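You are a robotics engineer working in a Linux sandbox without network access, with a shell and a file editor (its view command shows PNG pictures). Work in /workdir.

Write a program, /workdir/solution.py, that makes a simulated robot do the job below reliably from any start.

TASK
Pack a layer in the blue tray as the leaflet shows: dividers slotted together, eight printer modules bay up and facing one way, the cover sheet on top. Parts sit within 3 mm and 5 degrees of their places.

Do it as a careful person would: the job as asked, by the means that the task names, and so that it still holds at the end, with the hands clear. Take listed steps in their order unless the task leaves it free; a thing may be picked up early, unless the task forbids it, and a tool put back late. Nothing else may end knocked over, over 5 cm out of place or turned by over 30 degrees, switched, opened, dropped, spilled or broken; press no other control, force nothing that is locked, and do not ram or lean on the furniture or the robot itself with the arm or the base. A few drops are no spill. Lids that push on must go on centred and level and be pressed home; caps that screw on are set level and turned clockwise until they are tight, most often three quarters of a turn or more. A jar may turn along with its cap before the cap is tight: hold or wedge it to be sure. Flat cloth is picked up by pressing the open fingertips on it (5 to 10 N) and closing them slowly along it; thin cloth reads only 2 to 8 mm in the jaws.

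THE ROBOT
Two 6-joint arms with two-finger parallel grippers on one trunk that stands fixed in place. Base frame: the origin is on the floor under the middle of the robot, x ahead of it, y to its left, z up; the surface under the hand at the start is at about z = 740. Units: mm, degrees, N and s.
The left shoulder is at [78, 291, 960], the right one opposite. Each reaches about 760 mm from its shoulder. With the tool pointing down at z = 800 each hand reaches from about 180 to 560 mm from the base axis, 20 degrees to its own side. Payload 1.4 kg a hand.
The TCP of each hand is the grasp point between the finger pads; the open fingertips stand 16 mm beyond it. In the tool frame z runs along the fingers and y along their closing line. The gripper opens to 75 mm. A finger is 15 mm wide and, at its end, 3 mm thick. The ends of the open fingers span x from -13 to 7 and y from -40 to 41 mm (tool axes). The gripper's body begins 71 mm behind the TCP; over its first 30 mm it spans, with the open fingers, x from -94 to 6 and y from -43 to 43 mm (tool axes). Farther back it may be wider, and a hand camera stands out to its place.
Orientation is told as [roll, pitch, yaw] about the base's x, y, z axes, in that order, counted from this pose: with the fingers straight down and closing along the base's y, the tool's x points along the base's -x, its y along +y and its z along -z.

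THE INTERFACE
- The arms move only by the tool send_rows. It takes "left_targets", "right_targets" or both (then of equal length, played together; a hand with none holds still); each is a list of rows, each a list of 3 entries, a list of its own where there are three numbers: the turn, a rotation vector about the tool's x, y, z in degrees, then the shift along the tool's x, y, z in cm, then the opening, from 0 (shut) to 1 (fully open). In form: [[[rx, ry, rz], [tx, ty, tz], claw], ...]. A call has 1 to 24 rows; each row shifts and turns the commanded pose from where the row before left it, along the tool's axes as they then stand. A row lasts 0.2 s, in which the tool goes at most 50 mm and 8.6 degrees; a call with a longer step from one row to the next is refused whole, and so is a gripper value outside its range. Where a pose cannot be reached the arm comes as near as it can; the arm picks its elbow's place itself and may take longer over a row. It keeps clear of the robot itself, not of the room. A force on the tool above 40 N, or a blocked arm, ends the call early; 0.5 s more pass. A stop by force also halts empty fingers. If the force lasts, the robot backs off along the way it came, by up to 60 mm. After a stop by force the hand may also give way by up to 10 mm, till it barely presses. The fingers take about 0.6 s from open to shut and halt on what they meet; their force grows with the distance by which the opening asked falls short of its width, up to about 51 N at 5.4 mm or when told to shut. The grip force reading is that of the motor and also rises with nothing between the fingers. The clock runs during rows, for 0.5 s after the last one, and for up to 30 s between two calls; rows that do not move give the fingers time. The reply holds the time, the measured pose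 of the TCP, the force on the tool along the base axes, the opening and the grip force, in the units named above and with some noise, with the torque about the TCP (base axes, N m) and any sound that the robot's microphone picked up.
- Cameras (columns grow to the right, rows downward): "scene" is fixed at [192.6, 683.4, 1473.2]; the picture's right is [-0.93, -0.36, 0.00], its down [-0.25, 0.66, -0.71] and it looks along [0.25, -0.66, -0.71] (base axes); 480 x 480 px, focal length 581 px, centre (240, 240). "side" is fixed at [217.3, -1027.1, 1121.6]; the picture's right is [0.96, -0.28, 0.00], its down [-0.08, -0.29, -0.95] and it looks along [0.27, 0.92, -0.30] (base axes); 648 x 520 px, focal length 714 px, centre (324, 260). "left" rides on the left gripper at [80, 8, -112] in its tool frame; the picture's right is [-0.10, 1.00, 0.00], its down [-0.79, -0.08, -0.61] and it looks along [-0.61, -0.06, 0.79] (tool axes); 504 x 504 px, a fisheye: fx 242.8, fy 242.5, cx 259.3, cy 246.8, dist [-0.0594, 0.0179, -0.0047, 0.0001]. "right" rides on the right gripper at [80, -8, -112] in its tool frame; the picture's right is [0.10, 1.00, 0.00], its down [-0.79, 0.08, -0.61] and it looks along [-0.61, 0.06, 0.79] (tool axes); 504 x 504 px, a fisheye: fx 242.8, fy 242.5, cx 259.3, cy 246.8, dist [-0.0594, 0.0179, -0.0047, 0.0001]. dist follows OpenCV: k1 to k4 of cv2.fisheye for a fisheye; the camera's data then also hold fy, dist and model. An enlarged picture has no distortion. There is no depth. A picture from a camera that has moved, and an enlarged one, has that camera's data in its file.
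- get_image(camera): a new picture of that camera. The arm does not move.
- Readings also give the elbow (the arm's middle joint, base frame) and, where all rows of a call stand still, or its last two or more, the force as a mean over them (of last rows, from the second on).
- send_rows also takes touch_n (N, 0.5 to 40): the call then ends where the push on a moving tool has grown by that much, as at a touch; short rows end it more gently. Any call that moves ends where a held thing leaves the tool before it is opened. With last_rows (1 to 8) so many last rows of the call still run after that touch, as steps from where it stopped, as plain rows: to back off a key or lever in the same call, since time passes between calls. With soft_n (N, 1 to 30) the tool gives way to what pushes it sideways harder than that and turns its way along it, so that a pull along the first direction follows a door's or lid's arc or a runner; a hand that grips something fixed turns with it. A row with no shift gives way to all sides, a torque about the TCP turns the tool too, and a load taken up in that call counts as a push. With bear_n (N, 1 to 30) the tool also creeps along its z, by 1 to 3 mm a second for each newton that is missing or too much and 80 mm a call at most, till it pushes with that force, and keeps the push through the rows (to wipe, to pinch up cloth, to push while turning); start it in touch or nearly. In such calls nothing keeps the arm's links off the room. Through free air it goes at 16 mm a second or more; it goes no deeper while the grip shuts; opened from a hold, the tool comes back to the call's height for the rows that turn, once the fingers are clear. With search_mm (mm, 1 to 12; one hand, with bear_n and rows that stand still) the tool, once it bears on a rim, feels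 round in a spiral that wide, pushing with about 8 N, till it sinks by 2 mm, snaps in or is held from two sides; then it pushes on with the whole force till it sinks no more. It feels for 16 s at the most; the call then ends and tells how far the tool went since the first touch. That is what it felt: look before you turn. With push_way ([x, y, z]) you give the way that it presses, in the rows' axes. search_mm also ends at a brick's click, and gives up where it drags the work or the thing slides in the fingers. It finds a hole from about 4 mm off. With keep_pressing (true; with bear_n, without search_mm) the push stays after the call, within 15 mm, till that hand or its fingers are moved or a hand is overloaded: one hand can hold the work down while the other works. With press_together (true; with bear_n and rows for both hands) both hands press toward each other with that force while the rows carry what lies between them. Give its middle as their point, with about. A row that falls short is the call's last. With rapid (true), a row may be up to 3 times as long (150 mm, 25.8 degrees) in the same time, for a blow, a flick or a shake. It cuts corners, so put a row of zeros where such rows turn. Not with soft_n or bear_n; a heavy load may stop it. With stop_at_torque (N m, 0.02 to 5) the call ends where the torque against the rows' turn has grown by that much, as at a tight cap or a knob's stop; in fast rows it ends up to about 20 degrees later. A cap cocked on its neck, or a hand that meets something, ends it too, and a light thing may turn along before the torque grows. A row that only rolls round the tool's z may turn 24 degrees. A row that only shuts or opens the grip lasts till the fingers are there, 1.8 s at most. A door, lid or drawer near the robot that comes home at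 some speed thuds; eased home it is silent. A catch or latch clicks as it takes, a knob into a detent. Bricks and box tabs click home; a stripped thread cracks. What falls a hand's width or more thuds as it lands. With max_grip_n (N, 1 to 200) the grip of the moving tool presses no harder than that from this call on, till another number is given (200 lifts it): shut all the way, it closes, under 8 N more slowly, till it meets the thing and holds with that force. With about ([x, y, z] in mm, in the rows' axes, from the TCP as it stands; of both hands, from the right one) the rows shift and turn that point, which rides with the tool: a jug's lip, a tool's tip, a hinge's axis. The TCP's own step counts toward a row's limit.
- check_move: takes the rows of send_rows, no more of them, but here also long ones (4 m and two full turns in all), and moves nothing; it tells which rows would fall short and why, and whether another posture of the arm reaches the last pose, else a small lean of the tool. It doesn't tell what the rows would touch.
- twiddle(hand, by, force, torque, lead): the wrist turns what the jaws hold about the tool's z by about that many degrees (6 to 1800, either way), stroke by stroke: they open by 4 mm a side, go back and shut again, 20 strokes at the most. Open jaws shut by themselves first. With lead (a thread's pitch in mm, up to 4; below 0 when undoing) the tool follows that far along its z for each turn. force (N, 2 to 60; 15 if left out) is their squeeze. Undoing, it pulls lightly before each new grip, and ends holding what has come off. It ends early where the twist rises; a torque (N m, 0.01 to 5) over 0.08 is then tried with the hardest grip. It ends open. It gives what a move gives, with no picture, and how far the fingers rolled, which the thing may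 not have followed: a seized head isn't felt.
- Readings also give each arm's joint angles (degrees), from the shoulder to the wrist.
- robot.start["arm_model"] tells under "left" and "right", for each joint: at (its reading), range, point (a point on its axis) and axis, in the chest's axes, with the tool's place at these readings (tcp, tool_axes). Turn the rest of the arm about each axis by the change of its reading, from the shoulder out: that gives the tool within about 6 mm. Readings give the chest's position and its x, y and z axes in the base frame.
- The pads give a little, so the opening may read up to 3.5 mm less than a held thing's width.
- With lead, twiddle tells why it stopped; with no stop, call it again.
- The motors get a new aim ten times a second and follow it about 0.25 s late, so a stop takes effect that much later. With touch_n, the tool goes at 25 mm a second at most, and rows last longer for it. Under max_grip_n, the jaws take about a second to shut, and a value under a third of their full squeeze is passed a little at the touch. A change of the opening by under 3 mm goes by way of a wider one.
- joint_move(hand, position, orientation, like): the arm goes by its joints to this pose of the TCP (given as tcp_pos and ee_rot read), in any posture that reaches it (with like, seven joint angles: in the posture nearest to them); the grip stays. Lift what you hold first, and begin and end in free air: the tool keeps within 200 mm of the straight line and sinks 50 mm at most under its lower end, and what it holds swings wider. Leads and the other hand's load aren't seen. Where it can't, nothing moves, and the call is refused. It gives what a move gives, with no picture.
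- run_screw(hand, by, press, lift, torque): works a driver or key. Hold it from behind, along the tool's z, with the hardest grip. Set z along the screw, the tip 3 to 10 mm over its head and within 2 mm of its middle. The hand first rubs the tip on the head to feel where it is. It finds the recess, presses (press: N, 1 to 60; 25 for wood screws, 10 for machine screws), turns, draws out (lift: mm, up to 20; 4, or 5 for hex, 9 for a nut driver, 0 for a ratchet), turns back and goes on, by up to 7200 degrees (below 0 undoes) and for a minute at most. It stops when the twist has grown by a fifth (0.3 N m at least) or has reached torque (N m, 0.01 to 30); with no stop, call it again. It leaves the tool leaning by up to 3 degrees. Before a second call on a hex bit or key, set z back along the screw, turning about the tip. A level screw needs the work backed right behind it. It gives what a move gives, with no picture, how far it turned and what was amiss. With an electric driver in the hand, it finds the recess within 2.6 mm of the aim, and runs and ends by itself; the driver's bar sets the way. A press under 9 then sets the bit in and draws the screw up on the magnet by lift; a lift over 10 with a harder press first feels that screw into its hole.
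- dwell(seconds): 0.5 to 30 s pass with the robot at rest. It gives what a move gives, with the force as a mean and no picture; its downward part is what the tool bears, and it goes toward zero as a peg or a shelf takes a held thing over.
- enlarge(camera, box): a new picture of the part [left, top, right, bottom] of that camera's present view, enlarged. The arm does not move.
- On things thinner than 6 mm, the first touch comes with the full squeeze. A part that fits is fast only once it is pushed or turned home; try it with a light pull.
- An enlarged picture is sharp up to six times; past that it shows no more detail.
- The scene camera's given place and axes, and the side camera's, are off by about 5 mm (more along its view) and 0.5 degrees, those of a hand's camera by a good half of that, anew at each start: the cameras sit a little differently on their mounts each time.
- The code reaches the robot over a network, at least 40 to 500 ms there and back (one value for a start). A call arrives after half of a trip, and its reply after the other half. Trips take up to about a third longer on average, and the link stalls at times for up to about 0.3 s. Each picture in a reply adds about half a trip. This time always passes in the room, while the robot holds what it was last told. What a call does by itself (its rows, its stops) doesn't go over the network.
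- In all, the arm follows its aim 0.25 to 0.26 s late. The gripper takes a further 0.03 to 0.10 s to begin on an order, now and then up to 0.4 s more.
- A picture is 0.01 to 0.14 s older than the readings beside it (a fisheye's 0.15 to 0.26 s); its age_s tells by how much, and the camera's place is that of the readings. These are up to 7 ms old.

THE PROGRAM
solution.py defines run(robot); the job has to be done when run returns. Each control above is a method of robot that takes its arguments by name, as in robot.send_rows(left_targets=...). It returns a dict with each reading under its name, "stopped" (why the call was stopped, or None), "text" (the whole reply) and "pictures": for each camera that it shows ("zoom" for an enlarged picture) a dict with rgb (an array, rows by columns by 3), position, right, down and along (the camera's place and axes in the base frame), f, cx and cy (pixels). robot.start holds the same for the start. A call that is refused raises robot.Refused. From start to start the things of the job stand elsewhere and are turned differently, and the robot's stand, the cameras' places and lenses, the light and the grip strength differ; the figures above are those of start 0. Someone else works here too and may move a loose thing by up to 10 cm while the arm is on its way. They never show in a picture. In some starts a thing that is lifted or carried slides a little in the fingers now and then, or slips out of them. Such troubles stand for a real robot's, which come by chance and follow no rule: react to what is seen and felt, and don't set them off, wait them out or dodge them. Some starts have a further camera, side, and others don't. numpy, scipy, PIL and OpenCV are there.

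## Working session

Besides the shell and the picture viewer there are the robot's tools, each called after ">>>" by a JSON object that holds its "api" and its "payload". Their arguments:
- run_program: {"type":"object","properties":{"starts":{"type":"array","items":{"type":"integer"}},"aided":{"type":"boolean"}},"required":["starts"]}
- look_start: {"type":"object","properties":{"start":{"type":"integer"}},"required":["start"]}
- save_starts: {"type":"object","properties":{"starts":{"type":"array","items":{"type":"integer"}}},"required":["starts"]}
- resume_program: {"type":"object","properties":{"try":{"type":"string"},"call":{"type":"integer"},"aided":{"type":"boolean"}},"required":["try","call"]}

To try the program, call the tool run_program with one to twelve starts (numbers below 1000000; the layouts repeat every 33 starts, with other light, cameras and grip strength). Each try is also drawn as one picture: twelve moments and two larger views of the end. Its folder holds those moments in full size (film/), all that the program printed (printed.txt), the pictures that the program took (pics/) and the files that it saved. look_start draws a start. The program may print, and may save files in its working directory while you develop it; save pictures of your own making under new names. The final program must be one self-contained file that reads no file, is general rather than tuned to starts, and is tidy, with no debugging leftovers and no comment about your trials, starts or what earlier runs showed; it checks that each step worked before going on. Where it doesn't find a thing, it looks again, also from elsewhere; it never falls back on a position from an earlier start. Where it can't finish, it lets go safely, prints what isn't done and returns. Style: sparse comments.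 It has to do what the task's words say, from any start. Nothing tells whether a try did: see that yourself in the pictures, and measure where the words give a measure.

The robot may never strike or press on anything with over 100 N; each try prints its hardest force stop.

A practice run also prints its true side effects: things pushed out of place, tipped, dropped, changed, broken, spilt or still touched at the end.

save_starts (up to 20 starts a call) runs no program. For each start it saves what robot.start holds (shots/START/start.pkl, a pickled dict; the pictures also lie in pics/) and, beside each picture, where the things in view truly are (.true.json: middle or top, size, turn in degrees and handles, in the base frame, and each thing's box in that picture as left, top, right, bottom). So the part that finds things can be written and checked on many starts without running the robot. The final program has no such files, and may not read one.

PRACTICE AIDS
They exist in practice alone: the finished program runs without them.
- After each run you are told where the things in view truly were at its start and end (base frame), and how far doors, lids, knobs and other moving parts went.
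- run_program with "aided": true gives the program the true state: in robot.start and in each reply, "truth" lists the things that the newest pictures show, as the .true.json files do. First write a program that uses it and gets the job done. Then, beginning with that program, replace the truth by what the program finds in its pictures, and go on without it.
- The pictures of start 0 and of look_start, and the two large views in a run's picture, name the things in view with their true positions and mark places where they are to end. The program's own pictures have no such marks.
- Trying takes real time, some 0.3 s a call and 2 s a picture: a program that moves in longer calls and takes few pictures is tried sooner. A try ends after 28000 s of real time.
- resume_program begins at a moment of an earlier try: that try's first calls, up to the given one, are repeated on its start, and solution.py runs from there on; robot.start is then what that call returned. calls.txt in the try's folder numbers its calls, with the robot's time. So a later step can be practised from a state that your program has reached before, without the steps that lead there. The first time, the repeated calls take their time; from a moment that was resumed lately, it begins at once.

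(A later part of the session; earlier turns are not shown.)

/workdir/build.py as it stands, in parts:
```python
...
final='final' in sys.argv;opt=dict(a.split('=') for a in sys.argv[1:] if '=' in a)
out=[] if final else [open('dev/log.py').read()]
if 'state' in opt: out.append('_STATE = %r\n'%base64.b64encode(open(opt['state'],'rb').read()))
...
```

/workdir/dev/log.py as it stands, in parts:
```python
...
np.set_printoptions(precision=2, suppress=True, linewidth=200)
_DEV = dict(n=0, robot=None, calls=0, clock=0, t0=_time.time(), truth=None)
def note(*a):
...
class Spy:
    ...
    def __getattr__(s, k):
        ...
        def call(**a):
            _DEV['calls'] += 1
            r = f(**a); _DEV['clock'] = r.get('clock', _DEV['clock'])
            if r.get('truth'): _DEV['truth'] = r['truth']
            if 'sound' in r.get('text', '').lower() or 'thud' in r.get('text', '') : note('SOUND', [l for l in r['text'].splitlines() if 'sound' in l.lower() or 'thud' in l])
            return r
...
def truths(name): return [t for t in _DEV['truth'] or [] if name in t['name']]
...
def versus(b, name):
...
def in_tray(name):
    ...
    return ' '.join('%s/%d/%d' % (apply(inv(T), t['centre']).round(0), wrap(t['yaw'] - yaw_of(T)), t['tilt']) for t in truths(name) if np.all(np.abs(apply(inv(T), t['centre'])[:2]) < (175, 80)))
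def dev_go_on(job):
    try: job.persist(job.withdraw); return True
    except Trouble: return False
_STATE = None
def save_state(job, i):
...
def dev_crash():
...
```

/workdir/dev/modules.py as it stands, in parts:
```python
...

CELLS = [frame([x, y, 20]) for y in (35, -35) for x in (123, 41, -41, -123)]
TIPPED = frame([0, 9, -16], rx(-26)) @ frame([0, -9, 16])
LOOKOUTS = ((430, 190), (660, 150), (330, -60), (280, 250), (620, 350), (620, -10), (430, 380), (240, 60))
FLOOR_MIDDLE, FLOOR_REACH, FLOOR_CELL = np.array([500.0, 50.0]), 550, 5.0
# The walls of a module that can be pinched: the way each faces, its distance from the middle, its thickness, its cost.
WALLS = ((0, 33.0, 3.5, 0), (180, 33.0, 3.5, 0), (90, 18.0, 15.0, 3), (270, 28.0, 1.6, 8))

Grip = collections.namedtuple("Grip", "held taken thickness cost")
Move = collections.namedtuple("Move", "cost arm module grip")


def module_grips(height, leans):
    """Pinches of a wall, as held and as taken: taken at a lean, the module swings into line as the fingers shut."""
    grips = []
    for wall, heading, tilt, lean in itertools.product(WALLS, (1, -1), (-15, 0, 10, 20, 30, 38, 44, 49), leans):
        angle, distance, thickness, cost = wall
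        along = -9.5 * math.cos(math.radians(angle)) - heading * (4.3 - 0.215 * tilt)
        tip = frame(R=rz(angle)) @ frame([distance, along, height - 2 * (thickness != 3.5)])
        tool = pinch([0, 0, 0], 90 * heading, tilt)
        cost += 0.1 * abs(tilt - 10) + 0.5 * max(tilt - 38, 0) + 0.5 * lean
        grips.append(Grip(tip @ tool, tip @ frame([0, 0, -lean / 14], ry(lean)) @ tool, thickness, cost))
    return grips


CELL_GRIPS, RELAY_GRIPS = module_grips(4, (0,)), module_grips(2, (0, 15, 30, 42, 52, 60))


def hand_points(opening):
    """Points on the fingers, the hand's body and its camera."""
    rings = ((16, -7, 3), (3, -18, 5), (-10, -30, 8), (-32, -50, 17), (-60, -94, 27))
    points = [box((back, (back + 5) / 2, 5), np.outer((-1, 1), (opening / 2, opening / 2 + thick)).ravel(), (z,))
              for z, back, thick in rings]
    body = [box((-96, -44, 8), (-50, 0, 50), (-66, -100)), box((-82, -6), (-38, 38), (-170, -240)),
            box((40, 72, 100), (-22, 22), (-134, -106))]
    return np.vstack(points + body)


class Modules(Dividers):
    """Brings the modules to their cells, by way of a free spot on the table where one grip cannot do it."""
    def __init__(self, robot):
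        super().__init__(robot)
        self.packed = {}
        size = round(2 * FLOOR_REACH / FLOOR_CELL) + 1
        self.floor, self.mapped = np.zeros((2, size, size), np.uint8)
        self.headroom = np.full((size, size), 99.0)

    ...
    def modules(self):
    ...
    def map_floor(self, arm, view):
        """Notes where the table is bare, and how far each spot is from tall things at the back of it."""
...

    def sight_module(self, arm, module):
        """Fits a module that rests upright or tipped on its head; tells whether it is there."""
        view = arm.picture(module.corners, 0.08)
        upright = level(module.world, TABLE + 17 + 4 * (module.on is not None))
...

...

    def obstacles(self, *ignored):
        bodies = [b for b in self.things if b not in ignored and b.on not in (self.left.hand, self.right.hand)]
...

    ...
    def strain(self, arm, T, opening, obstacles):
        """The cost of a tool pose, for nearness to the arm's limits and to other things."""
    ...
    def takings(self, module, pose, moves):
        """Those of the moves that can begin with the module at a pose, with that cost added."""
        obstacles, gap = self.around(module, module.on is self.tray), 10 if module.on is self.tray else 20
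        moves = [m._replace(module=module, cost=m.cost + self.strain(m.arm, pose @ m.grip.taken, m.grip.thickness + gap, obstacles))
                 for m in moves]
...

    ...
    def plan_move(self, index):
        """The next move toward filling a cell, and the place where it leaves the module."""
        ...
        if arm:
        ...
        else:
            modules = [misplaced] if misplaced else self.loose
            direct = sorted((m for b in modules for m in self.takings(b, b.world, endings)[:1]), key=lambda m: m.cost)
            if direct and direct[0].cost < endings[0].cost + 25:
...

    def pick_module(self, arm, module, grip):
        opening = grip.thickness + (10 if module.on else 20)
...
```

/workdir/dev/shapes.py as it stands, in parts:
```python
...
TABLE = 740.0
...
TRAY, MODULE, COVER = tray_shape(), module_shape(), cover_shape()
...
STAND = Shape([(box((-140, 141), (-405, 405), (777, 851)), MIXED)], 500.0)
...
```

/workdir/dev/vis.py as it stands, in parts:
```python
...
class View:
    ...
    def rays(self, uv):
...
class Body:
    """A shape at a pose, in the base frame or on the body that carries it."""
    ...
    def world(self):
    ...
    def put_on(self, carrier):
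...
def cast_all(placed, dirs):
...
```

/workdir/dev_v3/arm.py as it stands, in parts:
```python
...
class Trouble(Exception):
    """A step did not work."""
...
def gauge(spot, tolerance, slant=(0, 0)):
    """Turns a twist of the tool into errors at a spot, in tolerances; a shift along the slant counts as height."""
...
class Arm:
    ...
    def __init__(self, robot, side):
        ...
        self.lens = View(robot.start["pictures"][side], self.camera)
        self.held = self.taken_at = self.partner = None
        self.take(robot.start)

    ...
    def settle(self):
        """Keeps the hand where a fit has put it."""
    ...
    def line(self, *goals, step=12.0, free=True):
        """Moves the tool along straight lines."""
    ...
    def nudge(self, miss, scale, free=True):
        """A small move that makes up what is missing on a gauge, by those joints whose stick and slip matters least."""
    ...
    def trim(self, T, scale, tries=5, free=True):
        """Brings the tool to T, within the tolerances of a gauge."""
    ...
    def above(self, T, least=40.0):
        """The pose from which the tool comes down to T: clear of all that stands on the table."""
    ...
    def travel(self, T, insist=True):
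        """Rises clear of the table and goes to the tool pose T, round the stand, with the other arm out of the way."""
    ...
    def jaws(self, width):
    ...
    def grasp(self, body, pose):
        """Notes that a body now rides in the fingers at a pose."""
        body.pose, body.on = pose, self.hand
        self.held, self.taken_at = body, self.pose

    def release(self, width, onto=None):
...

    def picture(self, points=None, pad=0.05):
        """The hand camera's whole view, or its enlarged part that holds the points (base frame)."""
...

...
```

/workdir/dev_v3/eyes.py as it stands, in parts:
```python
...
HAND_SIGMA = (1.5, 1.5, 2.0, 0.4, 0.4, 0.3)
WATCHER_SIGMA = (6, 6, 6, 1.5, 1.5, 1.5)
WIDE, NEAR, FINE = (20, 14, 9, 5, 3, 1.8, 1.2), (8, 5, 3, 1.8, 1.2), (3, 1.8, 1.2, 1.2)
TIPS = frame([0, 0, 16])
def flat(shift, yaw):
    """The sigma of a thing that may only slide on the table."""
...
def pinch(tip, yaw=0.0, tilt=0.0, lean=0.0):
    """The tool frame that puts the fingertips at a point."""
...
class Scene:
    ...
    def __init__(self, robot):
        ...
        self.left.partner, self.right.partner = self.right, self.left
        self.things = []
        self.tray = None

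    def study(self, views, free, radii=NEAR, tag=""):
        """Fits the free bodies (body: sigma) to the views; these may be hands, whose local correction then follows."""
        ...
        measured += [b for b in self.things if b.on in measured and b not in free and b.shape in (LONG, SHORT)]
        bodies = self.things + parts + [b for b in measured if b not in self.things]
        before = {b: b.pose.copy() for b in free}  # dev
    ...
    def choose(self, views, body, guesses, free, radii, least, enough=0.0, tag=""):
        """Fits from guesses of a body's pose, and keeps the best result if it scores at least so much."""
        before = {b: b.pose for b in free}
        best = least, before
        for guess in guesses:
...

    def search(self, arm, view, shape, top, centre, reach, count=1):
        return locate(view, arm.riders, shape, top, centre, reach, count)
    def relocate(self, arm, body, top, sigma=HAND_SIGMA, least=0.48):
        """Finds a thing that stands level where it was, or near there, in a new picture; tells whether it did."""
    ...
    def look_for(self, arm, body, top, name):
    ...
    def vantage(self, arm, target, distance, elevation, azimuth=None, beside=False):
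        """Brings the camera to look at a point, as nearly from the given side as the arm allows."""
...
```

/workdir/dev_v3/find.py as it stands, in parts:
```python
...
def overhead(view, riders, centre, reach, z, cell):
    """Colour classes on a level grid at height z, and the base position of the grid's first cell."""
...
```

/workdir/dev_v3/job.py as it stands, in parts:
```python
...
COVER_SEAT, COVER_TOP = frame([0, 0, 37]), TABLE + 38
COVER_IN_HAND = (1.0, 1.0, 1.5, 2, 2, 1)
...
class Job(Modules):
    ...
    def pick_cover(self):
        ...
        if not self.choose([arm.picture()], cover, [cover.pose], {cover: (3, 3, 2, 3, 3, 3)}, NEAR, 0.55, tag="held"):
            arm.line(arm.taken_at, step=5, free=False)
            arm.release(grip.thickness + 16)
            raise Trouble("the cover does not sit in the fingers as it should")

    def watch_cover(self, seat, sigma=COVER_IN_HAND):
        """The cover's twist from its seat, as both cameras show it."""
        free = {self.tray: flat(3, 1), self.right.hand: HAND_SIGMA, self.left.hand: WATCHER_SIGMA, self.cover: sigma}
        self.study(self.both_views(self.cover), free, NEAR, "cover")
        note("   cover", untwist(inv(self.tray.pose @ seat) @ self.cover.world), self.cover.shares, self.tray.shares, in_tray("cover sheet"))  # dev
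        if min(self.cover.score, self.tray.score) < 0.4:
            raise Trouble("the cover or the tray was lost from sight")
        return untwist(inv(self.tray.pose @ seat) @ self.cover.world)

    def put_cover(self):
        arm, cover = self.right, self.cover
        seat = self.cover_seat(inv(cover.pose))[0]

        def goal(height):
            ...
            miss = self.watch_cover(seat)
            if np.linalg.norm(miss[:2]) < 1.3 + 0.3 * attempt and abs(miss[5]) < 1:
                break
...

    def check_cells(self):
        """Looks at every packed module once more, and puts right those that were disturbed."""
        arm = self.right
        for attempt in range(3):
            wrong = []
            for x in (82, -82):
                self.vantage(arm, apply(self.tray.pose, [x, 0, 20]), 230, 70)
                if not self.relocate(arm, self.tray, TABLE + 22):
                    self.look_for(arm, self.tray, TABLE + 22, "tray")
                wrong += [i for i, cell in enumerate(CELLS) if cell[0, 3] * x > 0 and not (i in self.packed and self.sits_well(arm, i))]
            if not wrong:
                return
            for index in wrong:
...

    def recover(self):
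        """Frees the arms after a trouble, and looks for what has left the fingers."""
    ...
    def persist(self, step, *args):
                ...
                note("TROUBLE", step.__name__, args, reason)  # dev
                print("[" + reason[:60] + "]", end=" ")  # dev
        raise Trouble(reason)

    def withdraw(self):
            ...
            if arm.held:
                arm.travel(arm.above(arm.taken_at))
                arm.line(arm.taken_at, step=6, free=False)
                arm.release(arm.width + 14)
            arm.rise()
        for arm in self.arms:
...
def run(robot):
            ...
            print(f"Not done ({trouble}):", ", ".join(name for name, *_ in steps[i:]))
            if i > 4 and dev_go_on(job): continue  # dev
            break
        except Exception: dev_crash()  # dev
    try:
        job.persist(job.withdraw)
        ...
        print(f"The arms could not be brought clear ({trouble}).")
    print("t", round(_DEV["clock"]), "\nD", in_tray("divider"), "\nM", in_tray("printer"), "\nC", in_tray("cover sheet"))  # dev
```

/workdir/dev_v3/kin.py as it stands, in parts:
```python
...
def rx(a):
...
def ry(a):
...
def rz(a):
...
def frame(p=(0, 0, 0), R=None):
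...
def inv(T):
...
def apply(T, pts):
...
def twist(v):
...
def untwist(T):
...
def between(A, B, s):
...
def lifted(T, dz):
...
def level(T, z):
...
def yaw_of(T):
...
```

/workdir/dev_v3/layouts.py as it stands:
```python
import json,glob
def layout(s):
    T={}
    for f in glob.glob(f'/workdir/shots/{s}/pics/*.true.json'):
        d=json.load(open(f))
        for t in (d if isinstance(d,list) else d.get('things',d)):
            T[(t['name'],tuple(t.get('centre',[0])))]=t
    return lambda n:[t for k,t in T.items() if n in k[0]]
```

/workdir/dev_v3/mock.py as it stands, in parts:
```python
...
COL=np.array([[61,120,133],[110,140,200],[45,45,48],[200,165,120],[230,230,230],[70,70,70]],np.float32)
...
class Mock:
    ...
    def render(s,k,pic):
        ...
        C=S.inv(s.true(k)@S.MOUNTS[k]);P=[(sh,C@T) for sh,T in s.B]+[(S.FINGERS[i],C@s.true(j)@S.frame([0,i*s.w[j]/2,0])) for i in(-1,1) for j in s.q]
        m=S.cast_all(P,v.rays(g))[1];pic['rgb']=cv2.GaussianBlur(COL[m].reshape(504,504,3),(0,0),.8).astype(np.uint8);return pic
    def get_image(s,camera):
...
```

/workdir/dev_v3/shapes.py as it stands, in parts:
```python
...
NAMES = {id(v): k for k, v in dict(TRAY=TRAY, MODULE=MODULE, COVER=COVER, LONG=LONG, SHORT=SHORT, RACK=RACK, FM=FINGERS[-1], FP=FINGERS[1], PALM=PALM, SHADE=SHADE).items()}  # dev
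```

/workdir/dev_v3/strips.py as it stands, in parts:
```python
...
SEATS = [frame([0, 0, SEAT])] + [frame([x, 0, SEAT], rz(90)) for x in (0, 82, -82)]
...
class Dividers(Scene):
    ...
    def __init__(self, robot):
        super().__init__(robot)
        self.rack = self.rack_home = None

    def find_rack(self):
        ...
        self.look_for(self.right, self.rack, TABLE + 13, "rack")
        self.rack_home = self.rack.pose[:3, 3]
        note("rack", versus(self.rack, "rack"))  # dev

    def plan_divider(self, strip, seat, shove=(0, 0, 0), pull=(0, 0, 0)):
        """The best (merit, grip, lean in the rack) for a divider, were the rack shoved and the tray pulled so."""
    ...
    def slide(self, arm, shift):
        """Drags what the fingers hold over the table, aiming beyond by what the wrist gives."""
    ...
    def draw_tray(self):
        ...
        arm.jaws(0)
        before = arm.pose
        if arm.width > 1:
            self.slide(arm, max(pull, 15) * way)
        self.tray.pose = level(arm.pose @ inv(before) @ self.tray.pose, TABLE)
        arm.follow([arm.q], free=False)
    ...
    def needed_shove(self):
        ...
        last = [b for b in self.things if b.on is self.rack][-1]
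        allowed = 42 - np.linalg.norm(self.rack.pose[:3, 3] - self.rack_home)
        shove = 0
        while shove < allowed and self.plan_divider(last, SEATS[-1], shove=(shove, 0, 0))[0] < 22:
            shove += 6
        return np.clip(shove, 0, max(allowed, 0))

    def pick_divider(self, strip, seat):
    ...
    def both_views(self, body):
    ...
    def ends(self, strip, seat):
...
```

```bash
cd /workdir && cp -r dev dev_v4 && python - <<'E'
import re
p='dev/modules.py';s=open(p).read()
a=s.index('CELLS =');b=s.index('def hand_points')
s=s[:a]+'''CELLS = [frame([x, y, 20]) for y in (35, -35) for x in (123, 41, -41, -123)]
TIPPED, BAR = frame([0, 9, -16], rx(-24)) @ frame([0, -9, 16]), np.array([0, 23, 14.8])
LOOKOUTS = ((430, 190), (660, 150), (330, -60), (280, 250), (620, 350), (620, -10), (430, 380), (240, 60))
FLOOR_MIDDLE, FLOOR_REACH, FLOOR_CELL = np.array([500.0, 50.0]), 550, 5.0
# The walls of a module that can be pinched: the way each faces, its distance from the middle, its thickness, its cost.
WALLS = ((0, 33.3, 3.5, 0), (180, 33.3, 3.5, 0), (90, 18.8, 15.0, 3), (270, 27.8, 1.6, 8))
PATIENT = (12, 8, 5, 5, 3, 3, 1.8, 1.2)

Grip = collections.namedtuple("Grip", "held taken thickness cost")
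Move = collections.namedtuple("Move", "cost arm module grip")


def module_grips(height, leans):
    """Pinches of a wall down to a height, as held and as taken: taken at a lean, the module swings into line."""
    grips = []
    for wall, heading, tilt, lean in itertools.product(WALLS, (1, -1), (-15, 0, 10, 20, 30, 38, 44, 49), leans):
        angle, distance, thickness, cost = wall
        along = -8.5 * math.cos(math.radians(angle)) - heading * (4.3 - 0.2 * tilt)
        tip = frame(R=rz(angle)) @ frame([distance, along, height + 5.5 * abs(math.sin(math.radians(tilt)))])
        tool = pinch([0, 0, 0], 90 * heading, tilt)
        cost += 0.1 * abs(tilt - 10) + 0.5 * max(tilt - 38, 0) + 0.5 * lean
        grips.append(Grip(tip @ tool, tip @ frame([0, 0, -lean / 14], ry(lean)) @ tool, thickness, cost))
    return grips


CELL_GRIPS, RELAY_GRIPS = module_grips(5.5, (0,)), module_grips(1.5, (0, 15, 30, 42, 52, 60))


def restings(T, eye):
    """The poses on the table, upright and tipped on its head, in which a module's white bar shows where it does at T."""
    sight = apply(T, BAR) - eye
    for rest in (np.eye(4), TIPPED):
        pose = frame([0, 0, TABLE + 17], rz(yaw_of(T))) @ rest
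        bar = apply(pose, BAR)
        yield frame(eye + sight * (bar[2] - eye[2]) / sight[2] - bar) @ pose


'''+s[b:]
a=s.index('    def sight_module');b=s.index('    def obstacles')
s=s[:a]+'''    def fit_module(self, views, module, guesses, free, least, tag=""):
        """Tells whether a module fits; a weak fit is tried to either side too, as grey brackets mimic the bar's ends."""
        if not self.choose(views, module, guesses, free, PATIENT, 0.7 * least, 0.8, tag):
            return False
        if module.score < 0.8 and free[module][0] > 1:
            self.choose(views, module, [module.pose @ frame([x, 0, 0]) for x in (4, -4)], free, FINE, module.score, 0.8, tag)
        return module.score > least

    def sight_loose(self, arm, module):
        """Fits a module that rests on the table, where it was or near there."""
        view, eye, start = arm.picture(module.corners, 0.12), arm.camera.world[:3, 3], module.pose

        def guesses():
            yield start
            yield from restings(start, eye)
            yield from restings(self.search(arm, view, MODULE, TABLE + 30, start[:2, 3], 30)[0][1], eye)
        return self.fit_module([view], module, guesses(), {module: (8, 8, 4, 6, 5, 8)}, 0.5, "module")

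    def sight_in_tray(self, arm, module):
        """Fits a module in the tray: as seated, by its white parts, or else as lying askew."""
        views = [arm.picture(), arm.picture(module.corners, 0.1)]
        start, seated, around = module.pose, level(module.pose, 20), {self.tray: flat(3, 1), arm.hand: HAND_SIGMA}
        module.shaded = True
        if self.fit_module(views, module, [seated], {module: (3, 3, 0.3, 0.5, 0.5, 4), **around}, 0.62, "packed"):
            return True
        module.shaded, module.pose = False, start
        leans = [seated @ twist([0, 0, 8, a, b, 0]) for a, b in ((18, 0), (-18, 0), (0, 16), (0, -16))]
        return self.fit_module(views, module, [start] + leans, {module: (6, 6, 6, 9, 9, 9), **around}, 0.65, "askew")

    def sight_held(self, arm, others=()):
        """Finds how the module sits in the fingers, between whose pads it can slide and swing."""
        module = arm.held
        view, start, across = arm.picture(module.corners, 0.12), module.pose, np.abs(module.pose[1, :3])
        slides = [TIPS @ twist([x, 0, z, 0, swing, 0]) @ inv(TIPS) @ start
                  for x, z, swing in ((0, 0, 0), (0, 4, 0), (0, 0, 16), (0, 0, -16), (8, 0, 0), (-8, 0, 0))]
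        module.shaded = False
        if (self.fit_module([view], module, slides, {module: np.r_[4 - 3.5 * across, 3 + 4 * across]}, 0.55, "held")
                or self.fit_module([view], module, [start, *others], {module: (5, 5, 5, 9, 9, 9)}, 0.6, "loosely")):
            note("   held", apply(inv(module.pose), TIPS[:3, 3]), untwist(inv(start) @ module.pose), module.shares)  # dev
            if MODULE.distance(apply(inv(module.pose), [[0, 0, 13]]))[0] < 5:
                self.pinched = module.pose
                return
        module.pose = start
        arm.put_back()
        raise Trouble("a module does not sit in the fingers as it should")

    def survey(self, places=(), least=1):
        """Looks for the loose modules afresh, from one place after another till all are accounted for."""
        lost = [b for b in self.loose if b not in (self.left.held, self.right.held)]
        self.things = [b for b in self.things if b not in lost]
        for count, (x, y) in enumerate([*places, *LOOKOUTS], 1):
            arm = self.left if y > -20 else self.right
            self.vantage(arm, np.array([x, y, TABLE]), 360, 58)
            view = arm.picture()
            for merit, T in self.search(arm, view, MODULE, TABLE + 30, (x, y), 290, 12):
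                sight = apply(inv(arm.camera.world), T[:3, 3])
                if merit > 0.72 and np.abs(sight[:2]).max() < 1.15 * sight[2] and T[1, 3] > self.tray.pose[1, 3] - 330:
                    self.consider(arm, Body(MODULE, T))
            self.map_floor(arm, view)
            if len(self.modules) >= len(CELLS) and count >= least:
                return

    def consider(self, arm, module):
        """Takes a close look at what may be a module, and adds it to the known things if it is a new one."""
        def new():
            return all(np.linalg.norm(b.world[:3, 3] - module.world[:3, 3]) > 42 for b in self.modules)
        if np.all(np.abs(apply(inv(self.tray.pose), module.pose[:3, 3])[:2]) < (170, 75)):
            module.put_on(self.tray)
        if not new(): return  # dev
        if new() and (self.sight_in_tray if module.on else self.sight_loose)(arm, module) and new():
            self.things.append(module)
        note("candidate", module.world[:2, 3], module in self.things, module.score, math.degrees(math.acos(module.pose[2, 2])), versus(module, "printer"))  # dev

'''+s[b:]
s=s.replace('''        obstacles, gap = self.around(module, module.on is self.tray), 10 if module.on is self.tray else 20
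''','''        obstacles, gap = self.around(module, module.on is self.tray), 8 if module.on is self.tray else 20
''')
s=s.replace('''            modules = [misplaced] if misplaced else self.loose
''','''            modules = [misplaced] if misplaced else [b for b in self.loose if b.on] or self.loose
''')
s=s.replace('''        self.packed = {}
''','''        self.packed, self.placings, self.pinched = {}, [0] * len(CELLS), None
''')
a=s.index('    def pick_module')
s=s[:a]+'''    def forget(self, module):
        self.packed = {i: b for i, b in self.packed.items() if b is not module}

    def find_tray(self, arm):
        """Brings the tray's place up to date; tells whether it was about where it had been."""
        before = self.tray.pose
        if self.relocate(arm, self.tray, TABLE + 22):
            return np.linalg.norm(untwist(inv(before) @ self.tray.pose)) < 15
        self.look_for(arm, self.tray, TABLE + 22, "tray")
        return False

    def hover(self, arm, module, grip, opening):
        """Brings the open fingers over a module, and finds its place from there."""
        for attempt in range(4):
            before = module.world
            arm.travel(arm.above(before @ grip.taken))
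            if module.on and not self.find_tray(arm):
                continue
            if not (self.sight_in_tray if module.on else self.sight_loose)(arm, module):
                if module in self.loose:
                    self.survey([before[:2, 3]])
                break
            note("   at module", untwist(inv(before) @ module.world), module.shares, versus(module, "printer"))  # dev
            if self.strain(arm, module.world @ grip.taken, opening, self.around(module, module.on is not None)) == np.inf:
                raise Trouble("a module needs another grip")
            if np.linalg.norm(untwist(inv(before) @ module.world)) < 14:
                return
        raise Trouble("a module was not where it had been")

    def pick_module(self, arm, module, grip):
        opening = grip.thickness + (8 if module.on else 20)
        arm.jaws(opening)
        self.hover(arm, module, grip, opening)
        T = module.world @ grip.taken
        arm.line(lifted(T, 15))
        arm.trim(lifted(T, 15), gauge(TIPS, (2.5, 1.2 if module.on else 3, 3, 2, 2, 2)), 3)
        arm.line(T, step=6, free=False)
        arm.trim(T, gauge(TIPS, (2.5, 3, 1.2, 2, 2, 2)), 3, free=False)
        miss = untwist(inv(T) @ arm.pose) * [1, 0, 1, 0, 1, 0]
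        arm.jaws(0)
        note("   gripped", arm.width, untwist(inv(T) @ arm.pose))  # dev
        if not 0.55 * grip.thickness < arm.width < grip.thickness + 4.5:
            raise Trouble("a module was missed")
        self.forget(module)
        stood, rise = inv(arm.pose) @ module.world, 32 if module.on else 15
        arm.grasp(module, inv(grip.held @ twist(miss)))
        arm.line(lifted(arm.pose, rise), step=6, free=False)
        self.sight_held(arm, [between(module.pose, stood, s) for s in (0.5, 1)])

    def watch_module(self, arm, cell):
        """The held module's twist from its cell, as new pictures show it; None if it has shifted in the fingers."""
        module = arm.held
        views = [arm.picture(), arm.picture(module.corners, 0.1)]
        module.pose, module.shaded = self.pinched, module.world[2, 3] < TABLE + 36
        self.study(views, {module: (1, 1, 1, 2, 2, 2), self.tray: flat(3, 1), arm.hand: HAND_SIGMA}, NEAR[1:], "watch")
        note("   watch", untwist(inv(cell.world) @ module.world), "in hand", untwist(inv(self.pinched) @ module.pose), module.shares, self.tray.shares)  # dev
        if self.tray.score < 0.45:
            raise Trouble("the tray was lost from sight")
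        if module.score > 0.5:
            return untwist(inv(cell.world) @ module.world)
        module.pose = self.pinched

    def put_module(self, arm, place):
        module = arm.held
        away = module.pose[:3, :2].T @ (module.pose[:3, 3] - TIPS[:3, 3])

        def goal(height):
            return place.world @ frame([*(0.4 * away / np.linalg.norm(away)), height]) @ inv(module.pose)
        for attempt in range(3):
            arm.travel(arm.above(goal(0)))
            if not place.on or self.find_tray(arm):
                break
        self.sight_held(arm)
        if place.on:
            self.lower_into_cell(arm, place, goal)
        else:
            arm.line(goal(12))
            arm.line(goal(-1), step=5, free=False)
        arm.release(arm.width + (6 if place.on else 12), place.on)
        arm.line(lifted(arm.pose, 14), step=5, free=False)
        arm.line(arm.above(arm.pose, 25), free=False)

    def lower_into_cell(self, arm, cell, goal):
        module, inside = arm.held, False
        for attempt in range(4):
            if not inside:
                arm.line(goal(28), step=8, free=not attempt)
                if attempt:
                    self.sight_held(arm)
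                    self.watch_module(arm, cell)
                arm.trim(goal(28), gauge(module.pose, (1.2, 1.2, 3, 1.2, 1.2, 1.2)), 3)
            arm.line(goal(4), step=6, free=False)
            miss = self.watch_module(arm, cell)
            if miss is not None and miss[2] < 11:
                arm.trim(goal(3), gauge(module.pose, (0.6, 0.7, 1.5, 1.0, 1.0, 1.0)), 3, free=False)
                scale = gauge(module.pose, (0.5, 0.6, 0.7, 1, 1, 1))
                arm.nudge(scale @ untwist(inv(arm.pose) @ goal(-0.5)), scale, free=False)
                miss = self.watch_module(arm, cell)
            inside = miss is not None and miss[2] < 6
            if inside and np.linalg.norm(miss[:2]) < 1.4 + 0.2 * attempt and miss[2] < 2.5 and np.abs(miss[3:]).max() < 2.5:
                return
        if not inside:
            raise Trouble("a module does not go into its cell")

    def sits_well(self, arm, index, allowed):
        """Looks at a packed module, and tells whether it sits in its place; one that cannot be measured counts as left."""
        module = self.packed[index]
        before = module.pose
        seen = self.sight_in_tray(arm, module)
        if not seen:
            module.pose = before
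            maps, _ = overhead(arm.lens, arm.riders, module.world[:2, 3], 12, TABLE + 26, 3.0)
            if (maps["blue"] + maps["tan"]).mean() > 0.5:
                self.forget(module)
                self.survey([module.world[:2, 3]])
                return False
        miss = untwist(inv(CELLS[index]) @ module.pose)
        note("   packed", index, seen, miss, "moved", untwist(inv(before) @ module.pose)[:2], module.shares, in_tray("printer"))  # dev
        return np.linalg.norm(miss[:2]) < allowed and abs(miss[2]) < 2.8 and np.linalg.norm(miss[3:]) < 4.2

    def fill_cell(self, index):
        for attempt in range(6):
            if not self.loose and index not in self.packed:
                self.survey()
            move, place = self.plan_move(index)
            note("MOVE", index, move.arm.side, "cell" if place.on else "relay", move.cost, move.module.world[:3, 3], yaw_of(move.module.world), "grip", move.grip.thickness, move.grip.cost, place.world[:3, 3])  # dev
            print(move.arm.side[0] + ("c" if place.on else "r"), end=" ")  # dev
            if move.arm.held is None:
                self.pick_module(move.arm, move.module, move.grip)
            self.put_module(move.arm, place)
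            if place.on:
                self.packed[index] = move.module
                self.placings[index] += 1
                if self.sits_well(move.arm, index, min(2.0 + 0.25 * self.placings[index], 2.9)):
                    return
        raise Trouble("a module does not sit in its place")
'''
open(p,'w').write(s)

p='dev/eyes.py';s=open(p).read()
s=s.replace("bodies = self.things + parts + [b for b in measured if b not in self.things]","bodies = self.things + parts + [self.stand] + [b for b in measured if b not in self.things]")
s=s.replace("""        self.things = []
        self.tray = None
""","""        self.things, self.stand, self.tray = [], Body(STAND, np.eye(4)), None
""")
a=s.index("        before = {b: b.pose for b in free}\n        best = least");b=s.index("    def search")
s=s[:a]+'''        before = best = {b: (b.pose, b.shares) for b in free}
        for guess in guesses:
            for b in free:
                b.pose = guess if b is body else before[b][0]
            self.study(views, free, radii, tag)
            if body.score > least and body.seen > 25:
                least, best = body.score, {b: (b.pose, b.shares) for b in free}
                if body.score > enough:
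                    break
        for b in free:
            b.pose, b.shares = best[b]
        for arm in self.arms:
            arm.settle()
        return best is not before

'''+s[b:]
open(p,'w').write(s)

p='dev/arm.py';s=open(p).read()
s=s.replace('''        self.held, self.taken_at = body, self.pose
''','''        self.held, self.taken_at = body, self.pose
''')
s=s.replace('''    def picture(self, points=None''','''    def put_back(self):
        """Sets what is held down where it was taken."""
        if np.linalg.norm(untwist(inv(self.pose) @ self.taken_at)) > 35:
            self.travel(self.above(self.taken_at))
        self.line(self.taken_at, step=6, free=False)
        self.release(self.width + 14, self.taken_from)
        self.line(lifted(self.pose, 20), step=6, free=False)

    def picture(self, points=None''')
s=s.replace('''        body.pose, body.on = pose, self.hand
        self.held, self.taken_at = body, self.pose
''','''        self.held, self.taken_at, self.taken_from = body, self.pose, body.on
        body.pose, body.on = pose, self.hand
''')
s=s.replace("self.held = self.taken_at = self.partner = None","self.held = self.taken_at = self.taken_from = self.partner = None")
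open(p,'w').write(s)

p='dev/strips.py';s=open(p).read()
s=s.replace("        self.rack = self.rack_home = None\n","        self.rack, self.shove_left = None, 41.0\n")
s=s.replace("        self.rack_home = self.rack.pose[:3, 3]\n","")
s=s.replace('''        allowed = 42 - np.linalg.norm(self.rack.pose[:3, 3] - self.rack_home)
        shove = 0
        while shove < allowed and self.plan_divider(last, SEATS[-1], shove=(shove, 0, 0))[0] < 22:
            shove += 6
        return np.clip(shove, 0, max(allowed, 0))
''','''        shove = 0
        while shove < self.shove_left and self.plan_divider(last, SEATS[-1], shove=(shove, 0, 0))[0] < 22:
            shove += 6
        return min(shove, self.shove_left)
''')
s=s.replace('''            before = arm.pose
            self.slide(arm, np.array([shove, 0, 0]))
            rack.pose = frame((arm.pose - before)[:3, 3] * [1, 1, 0]) @ rack.pose
''','''            before, self.shove_left = arm.pose, self.shove_left - shove
            self.slide(arm, np.array([shove, 0, 0]))
            moved = (arm.pose - before)[:3, 3] * [1, 1, 0]
            self.shove_left += shove - moved[0]
            rack.pose, arm.taken_at = frame(moved) @ rack.pose, arm.pose
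''')
open(p,'w').write(s)
E
grep -n "shove > 3" dev/strips.py
```

```text
116:        if shove > 3:
```

```bash
cd /workdir && python - <<'E'
p='dev/modules.py';s=open(p).read()
s=s.replace('''    def fit_module(self, views, module, guesses, free, least, tag=""):''','''    def fit_module(self, views, module, guesses, free, radii, least, tag=""):''')
s=s.replace("if not self.choose(views, module, guesses, free, PATIENT, 0.7 * least, 0.8, tag):","if not self.choose(views, module, guesses, free, radii, 0.7 * least, 0.8, tag):")
s=s.replace('{module: (8, 8, 4, 6, 5, 8)}, 0.5, "module")','{module: (8, 8, 4, 6, 5, 8)}, PATIENT, 0.5, "module")')
s=s.replace('**around}, 0.62, "packed")','**around}, NEAR[1:], 0.62, "packed")')
s=s.replace('**around}, 0.65, "askew")','**around}, PATIENT, 0.65, "askew")')
s=s.replace('3 + 4 * across]}, 0.55, "held")','3 + 4 * across]}, NEAR, 0.55, "held")')
s=s.replace('(5, 5, 5, 9, 9, 9)}, 0.6, "loosely")','(5, 5, 5, 9, 9, 9)}, PATIENT, 0.6, "loosely")')
s=s.replace("self.packed, self.placings, self.pinched","self.packed, self.verdicts, self.pinched")
a=s.index('    def sits_well')
s=s[:a]+'''    def inspect(self, arm, index):
        """Measures a packed module; one that does not show well keeps its place, unless its cell is bare."""
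        module = self.packed[index]
        before = module.pose
        if not self.sight_in_tray(arm, module):
            module.pose = before
            maps, _ = overhead(arm.lens, arm.riders, module.world[:2, 3], 12, TABLE + 26, 3.0)
            note("   unseen", (maps["blue"] + maps["tan"]).mean())  # dev
            if (maps["blue"] + maps["tan"]).mean() > 0.5:
                self.forget(module)
                self.survey([module.world[:2, 3]])
        note("   packed", index, untwist(inv(CELLS[index]) @ module.pose), "moved", untwist(inv(before) @ module.pose)[:2], module.shares, in_tray("printer"))  # dev

    def sits_well(self, index, allowed=3.0):
        miss = untwist(inv(CELLS[index]) @ self.packed[index].pose)
        return np.linalg.norm(miss[:2]) < allowed and abs(miss[2]) < 2.8 and np.linalg.norm(miss[3:]) < 4.2

    def fill_cell(self, index):
        """Moves modules till the cell holds one that sits well; each correction is judged a little more leniently."""
        for attempt in range(8):
            if index in self.packed:
                self.verdicts[index] += 1
                if self.sits_well(index, min(1.95 + 0.25 * self.verdicts[index], 3.0)) or self.verdicts[index] > 5:
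                    return
            elif not self.loose:
                self.survey()
            move, place = self.plan_move(index)
            note("MOVE", index, move.arm.side, "cell" if place.on else "relay", move.cost, move.module.world[:3, 3], yaw_of(move.module.world), "grip", move.grip.thickness, move.grip.cost, place.world[:3, 3])  # dev
            if move.arm.held is None:
                self.pick_module(move.arm, move.module, move.grip)
            self.put_module(move.arm, place)
            if place.on:
                self.packed[index] = move.module
                self.inspect(move.arm, index)
        raise Trouble("a module does not come to sit in its place")
'''
open(p,'w').write(s)

p='dev/job.py';s=open(p).read()
a=s.index('    def watch_cover');b=s.index('    def put_cover')
s=s[:a]+'''    def watch_cover(self, seat, sigma=COVER_IN_HAND):
        """The cover's twist from its seat, as both cameras show it; a low cover hides the tray, which then counts as known."""
        tray = self.tray
        tray.shaded = self.cover.world[2, 3] < COVER_TOP + 25
        free = {tray: flat(0.2, 0.06)} if tray.shaded else {tray: flat(3, 1), self.left.hand: WATCHER_SIGMA}
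        self.study(self.both_views(self.cover), {**free, self.right.hand: HAND_SIGMA, self.cover: sigma}, NEAR, "cover")
        note("   cover", untwist(inv(tray.pose @ seat) @ self.cover.world), self.cover.shares, tray.shares, in_tray("cover sheet"))  # dev
        seen, tray.shaded = self.cover.score > 0.4 and (tray.shaded or tray.score > 0.4), False
        if not seen:
            raise Trouble("the cover or the tray was lost from sight")
        return untwist(inv(tray.pose @ seat) @ self.cover.world)

'''+s[b:]
s=s.replace("np.linalg.norm(miss[:2]) < 1.3 + 0.3 * attempt and abs(miss[5]) < 1:","np.linalg.norm(miss[:2]) < 1.1 + 0.3 * attempt and abs(miss[5]) < 1:")
a=s.index('    def check_cells');b=s.index('    def recover')
s=s[:a]+'''    def check_cells(self):
        """Looks at every packed module once more, and puts right those that were disturbed."""
        arm = self.right
        for x in (82, -82):
            self.vantage(arm, apply(self.tray.pose, [x, 0, 20]), 230, 70)
            self.find_tray(arm)
            for index in [i for i in self.packed if CELLS[i][0, 3] * x > 0]:
                self.inspect(arm, index)
        for index in range(len(CELLS)):
            self.fill_cell(index)

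'''+s[b:]
s=s.replace('''                arm.travel(arm.above(arm.taken_at))
                arm.line(arm.taken_at, step=6, free=False)
                arm.release(arm.width + 14)
            arm.rise()''','''                arm.put_back()
            arm.rise()''')
s=s.replace('''            arm.line(arm.taken_at, step=5, free=False)
            arm.release(grip.thickness + 16)
''','''            arm.put_back()
''')
s=s.replace('''                print("[" + reason[:60] + "]", end=" ")  # dev
''','''                dev_trouble(reason)  # dev
''')
s=s.replace('''            if i > 4 and dev_go_on(job): continue  # dev
''','')
s=s.replace('''        except Exception: dev_crash()  # dev
''','''        except Exception: dev_crash(); break  # dev
''')
s=s.replace('''    try:
        job.persist(job.withdraw)
''','''    for index in job.packed:
        if not job.sits_well(index):
            print(f"Not done: module {index + 1} sits off its place.")
    _DEV["cap"] = 1e9  # dev
    try:
        job.persist(job.withdraw)
''')
s=s.replace('''    print("t", round(_DEV["clock"]), "\\nD", in_tray("divider"), "\\nM", in_tray("printer"), "\\nC", in_tray("cover sheet"))  # dev''','''    dev_end()  # dev''')
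open(p,'w').write(s)

p='dev/strips.py';s=open(p).read()
import re
s=re.sub(r'print\((NAMES\[id\(strip.shape\)\]\[0\] \+ "\d"), end=" "\)',r'note("TRY", \1)',s)
open(p,'w').write(s)

p='dev/log.py';s=open(p).read()
s=s.replace("t0=_time.time(), truth=None)","t0=_time.time(), truth=None, cap=1750, troubles=[])")
s=s.replace("            _DEV['calls'] += 1\n","            if _DEV['clock'] > _DEV['cap'] or _time.time() - _DEV['t0'] > _DEV['cap'] * 2.1: raise RuntimeError('dev cap')\n            _DEV['calls'] += 1\n")
a=s.index('def dev_go_on');b=s.index('_STATE = None')
s=s[:a]+'''def dev_trouble(r): _DEV['troubles'].append(r)
def dev_end():
    tr = truths('layer tray'); txt = ''
    if tr:
        T = frame(np.subtract(tr[0]['centre'], [0, 0, 11]), rz(tr[0]['yaw'] % 180 - 180))
        for name, places in (('divider', SEATS), ('printer', CELLS), ('cover sheet', [COVER_SEAT])):
            e = [min(np.linalg.norm(apply(inv(T), t['centre']) - P[:3, 3]) for P in places) for t in truths(name)]
            txt += ' %s %s' % (name[0].upper(), np.array([x for x in e if x < 40]).round(1))
    print('t %d wall %d troubles %d' % (_DEV['clock'], _time.time() - _DEV['t0'], len(_DEV['troubles'])), txt)
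'''+s[b:]
open(p,'w').write(s)
E
python build.py && timeout 550 python -u dev/mock.py 0 6 2>&1 | tail; grep -v '^      [A-Z]' runs/mock_start0/log.txt | grep -v 'look ' | grep -v nudge | cut -c1-200 | tail -60
```

```text
Not done (the tray was lost from sight): module 7, module 8, checking the modules, the cover
t 212 wall 138 troubles 5 
time 212.599999999997
[45 56] candidate [340.81 247.1 ] True 0.99 1.72 
[46 56] candidate [233.99 198.85] True 0.98 21.7 
[47 56] candidate [266.44  77.79] True 0.98 20.39 
[48 56] candidate [480.44 331.51] True 0.97 1.56 
[49 56] candidate [725.19 134.41] True 0.98 1.76 
[50 56] candidate [447.9  228.42] True 0.99 1.63 
[51 56] candidate [444.43  92.31] True 0.97 1.48 
[52 56] candidate [599.07 333.78] True 0.97 1.68 
[53 56] candidate [725.07 134.45] False 0.98 1.76 
[54 56] candidate [550.  344.5] False 0.0 0.0 
[54 56] vantage left 360 50 165.96
[57 59] candidate [721.15 132.81] False 0.83 1.81 
[57 59] vantage right 360 58 -138.37
[59 62] STEP finding the cover
[59 62] vantage right 300 70 156.76
[61 65] cover 
[61 65] STEP finding the dividers
[61 65] vantage right 300 70 -148.74
[63 68] rack 
[63 68] STEP reaching the tray
[63 68] pull 0
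[63 68] STEP module 7
[63 68] MOVE 6 right cell 1.09 [444.43  92.31 760.92] -10.72 grip 3.5 1.0 [ 420.33 -103.43  760.  ]
[67 75]    at module [ -1.42   4.58 -10.63  -1.09   0.37  -0.7 ] [0.98 0.98 0.98] 
[70 79]    gripped 3.5 [ 0.62  0.22  0.73 -0.06  0.1   0.03]
[72 81]    held [-32.85 -10.48   6.43] [-0.48  1.43  0.06  0.12  0.01  0.16] [0.98 0.97 0.99]
[75 86] vantage right 300 70 -158.25
[79 91] vantage right 300 70 -158.6
[83 96] vantage right 300 70 -158.59
[86 99]    held [-32.83 -10.44   6.42] [-0.02 -0.04  0.02 -0.02 -0.02 -0.01] [0.97 0.96 0.98]
[90 105]    watch [-0.93 -4.93  6.08  0.98 -0.22  0.08] in hand [-0.   -0.06 -0.04  0.25 -0.02  0.05] [0.93 0.97 0.99] [0.88 0.35 0.43]
[90 105] TROUBLE fill_cell (6,) the tray was lost from sight
[91 107] MOVE 6 right cell 0 [ 430.48 -101.93  811.97] -84.21 grip 3.5 0 [ 435.74 -102.81  760.  ]
[93 108] vantage right 270 70 -158.91
[97 114] vantage right 270 70 -158.53
[101 119] vantage right 270 70 -158.52
[104 121]    held [-32.83 -10.44   6.4 ] [ 0.    0.06  0.06 -0.31  0.02 -0.04] [0.97 0.96 0.98]
[108 127]    watch [-1.13 -3.99  6.61  0.47 -0.15  0.11] in hand [ 0.   -0.07 -0.04  0.29 -0.    0.07] [0.94 0.97 0.99] [0.92 0.32 0.42]
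[108 127] TROUBLE fill_cell (6,) the tray was lost from sight
[109 129] MOVE 6 right cell 0 [ 429.99 -101.24  811.45] -84.26 grip 3.5 0 [ 434.38 -102.37  760.  ]
[111 131] vantage right 270 70 -158.8
[115 136] vantage right 270 70 -158.41
[119 141] vantage right 270 70 -158.42
[122 143]    held [-32.83 -10.45   6.41] [-0.    0.08  0.03 -0.27  0.   -0.08] [0.97 0.96 0.98]
[126 149]    watch [-1.21 -3.96  6.7   0.48 -0.14  0.1 ] in hand [ 0.   -0.08 -0.04  0.29  0.    0.08] [0.94 0.97 0.99] [0.88 0.32 0.41]
[126 149] TROUBLE fill_cell (6,) the tray was lost from sight
[127 151] MOVE 6 right cell 0 [ 428.76 -100.76  811.39] -84.32 grip 3.5 0 [ 433.16 -101.96  760.  ]
[129 153] vantage right 270 70 -158.7
[133 158] vantage right 270 70 -158.3
[137 163] vantage right 270 70 -158.3
[140 165]    held [-32.83 -10.45   6.41] [-0.    0.08  0.04 -0.29  0.   -0.08] [0.97 0.96 0.98]
[144 171]    watch [-1.22 -3.93  6.72  0.46 -0.17  0.08] in hand [-0.   -0.07 -0.04  0.27 -0.01  0.07] [0.94 0.97 0.99] [0.92 0.32 0.42]
[144 171] TROUBLE fill_cell (6,) the tray was lost from sight
[145 173] MOVE 6 right cell 0 [ 427.52 -100.28  811.38] -84.41 grip 3.5 0 [ 431.9  -101.49  760.  ]
[147 175] vantage right 270 70 -158.59
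[151 180] vantage right 270 70 -158.18
[155 185] vantage right 270 70 -158.18
[158 187]    held [-32.83 -10.45   6.41] [ 0.    0.08  0.04 -0.26  0.01 -0.06] [0.97 0.96 0.98]
[162 193]    watch [-1.19 -3.92  6.71  0.48 -0.12  0.1 ] in hand [-0.   -0.07 -0.04  0.26 -0.01  0.07] [0.94 0.97 0.99] [0.88 0.32 0.41]
[162 193] TROUBLE fill_cell (6,) the tray was lost from sight
```

```bash
cd /workdir && python - <<'E'
p='dev/mock.py';s=open(p).read()
s=s.replace("m=S.cast_all(P,v.rays(g))[1];pic['rgb']=cv2.GaussianBlur(COL[m].reshape(504,504,3),(0,0),.8).astype(np.uint8);return pic",
"R=v.rays(g);dep,m=S.cast_all(P,R);z=S.apply(S.inv(C),R*np.minimum(dep,1e4)[:,None])[:,2];col=COL[m]*np.where((m==1)&(z<760.8),.7,1)[:,None];pic['rgb']=cv2.GaussianBlur(col.reshape(504,504,3).astype(np.float32),(0,0),.8).astype(np.uint8);return pic")
open(p,'w').write(s)
E
timeout 550 python -u dev/mock.py 0 6 2>&1 | tail; grep -v '^      [A-Z]' runs/mock_start0/log.txt | grep -v 'look ' | grep -v nudge | cut -c1-200 | tail -42
```

```text
t 203 wall 137 troubles 0 
time 203.79999999999748
[61 71] pull 0
[61 71] STEP module 7
[61 71] MOVE 6 left cell 1.8 [454.59 236.05 758.95] -93.95 grip 3.5 1.0 [ 436.87 -104.67  760.  ]
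[64 75]    at module [ 0.66 -0.16 -0.03 -0.1  -0.07  0.12] [0.98 0.98 0.98] 
[67 79]    gripped 3.5 [-0.42  0.22 -0.52  0.06 -0.09  0.02]
[69 81]    held [-32.84  -8.67   8.12] [-0.45  0.1  -0.1   0.15  0.04 -0.05] [0.98 0.97 0.98]
[74 89]    held [-32.81  -8.65   8.06] [-0.04 -0.03  0.04 -0.08  0.01  0.01] [0.96 0.96 0.98]
[78 92]    watch [-0.69  0.71  3.39  0.37  0.19  0.07] in hand [ 0.   -0.09 -0.04  0.32  0.07  0.06] [0.91 0.95 0.98] [0.93 0.99 0.98]
[82 95]    watch [ 0.38 -0.3  -0.92  0.01 -0.02  0.04] in hand [ 0.01 -0.08 -0.04  0.34  0.04  0.06] [0.91 0.95 0.98] [0.93 0.99 0.99]
[88 101]    packed 6 [ 0.22 -1.12 -0.16 -0.16  0.21  0.34] moved [-0.16 -0.82] [0.96 0.98 0.99] 
[88 101] STEP module 8
[88 101] MOVE 7 left relay 20.54 [732.57 141.38 756.19] 114.04 grip 3.5 16.9 [295.   40.  756.5]
[91 105]    at module [-1.58  0.91 -0.62  0.2   0.15 -0.03] [0.98 0.95 0.99] 
[94 109]    gripped 5.25 [ 0.01 -0.21  0.09  0.03  0.   -0.05]
[96 111]    held [ 32.11 -13.73   4.76] [  3.52  -0.38  -7.39  -0.   -15.12   0.08] [0.97 0.85 0.99]
[99 118]    held [ 32.11 -13.73   4.78] [ 0.   -0.   -0.02  0.03 -0.01  0.02] [0.95 0.77 0.98]
[105 128] MOVE 7 right cell 0.0 [295.3   39.86 756.47] 0.01 grip 3.5 0.0 [429.21 -23.24 760.  ]
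[109 137]    at module [ 1.66 -0.8  -0.47 -0.36 -0.06 -0.3 ] [0.98 0.98 0.98] 
[112 141]    gripped 3.75 [ 0.24 -0.15  0.13 -0.07 -0.01  0.01]
[114 143]    held [-32.75 -11.58   6.37] [-0.61  0.67 -0.17  0.16  0.2   0.15] [0.98 0.98 0.98]
[118 148]    held [-32.72 -11.58   6.38] [-0.01 -0.05  0.03 -0.12 -0.1  -0.04] [0.96 0.97 0.98]
[122 152]    watch [ 0.32 -0.43  3.67  0.4  -0.06  0.08] in hand [-0.04 -0.04  0.    0.21  0.03  0.05] [0.94 0.98 0.99] [0.95 0.99 0.97]
[125 154]    watch [ 0.41 -0.25 -0.96  0.59 -0.16  0.35] in hand [-0.07 -0.06  0.    0.49  0.07  0.06] [0.94 0.97 0.98] [0.95 0.98 0.97]
[131 159]    packed 7 [ 0.17 -1.02 -0.02 -0.01  0.    0.54] moved [-0.24 -0.75] [0.95 0.99 0.99] 
[131 159] STEP checking the modules
[131 159] vantage right 230 70 -169.72
[135 162]    packed 0 [ 0.01 -0.02 -0.03  0.05  0.03  0.02] moved [ 0.01 -0.02] [0.97 0.98 0.97] 
[137 162]    packed 1 [-0.06 -0.03  0.    0.04  0.02  0.01] moved [-0.06 -0.03] [0.92 0.96 0.94] 
[139 162]    packed 4 [ 0.01  0.01  0.    0.04 -0.01  0.02] moved [0.01 0.01] [0.96 0.99 0.95] 
[141 162]    packed 5 [0.   0.03 0.   0.02 0.02 0.03] moved [0.   0.03] [0.97 0.99 0.95] 
[141 162] vantage right 230 62 -149.53
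[145 164]    packed 2 [ 0.02 -0.11  0.03  0.1   0.05  0.08] moved [ 0.02 -0.11] [0.97 0.99 0.99] 
[147 164]    packed 3 [ 0.02 -0.07 -0.    0.03 -0.01  0.  ] moved [ 0.02 -0.07] [0.97 0.97 0.97] 
[149 164]    packed 6 [ 0.25 -0.63 -0.04 -0.02  0.05  0.08] moved [0.04 0.49] [0.97 0.99 0.97] 
[151 164]    packed 7 [ 0.67 -0.62 -0.02  0.02 -0.01  0.43] moved [0.49 0.39] [0.95 0.99 0.97] 
[151 164] STEP the cover
[158 174]    gripped 22.75 [-0.44  0.09 -0.48 -0.03 -0.12 -0.06] [0.97 0.99 0.99] 
[163 182] vantage left 510 38 138
[168 186]    cover [-0.22  0.55 44.81 -0.06 -0.03  0.01] [0.99 0.99 1.  ] [0.98 0.99 0.98] 
[171 188]    cover [-0.15  0.3   8.75  0.02  0.    0.01] [0.98 0.99 1.  ] [0.97 0.99 0.97] 
[175 191]    cover [-0.14  0.08 -1.1  -0.01 -0.01  0.01] [0.99 0.99 1.  ] [0.97 0.99 0.97] 
[181 197]    cover [-0.1   0.14 -1.05  0.01 -0.03  0.02] [0.99 0.99 1.  ] [0.97 0.99 0.97] 
```

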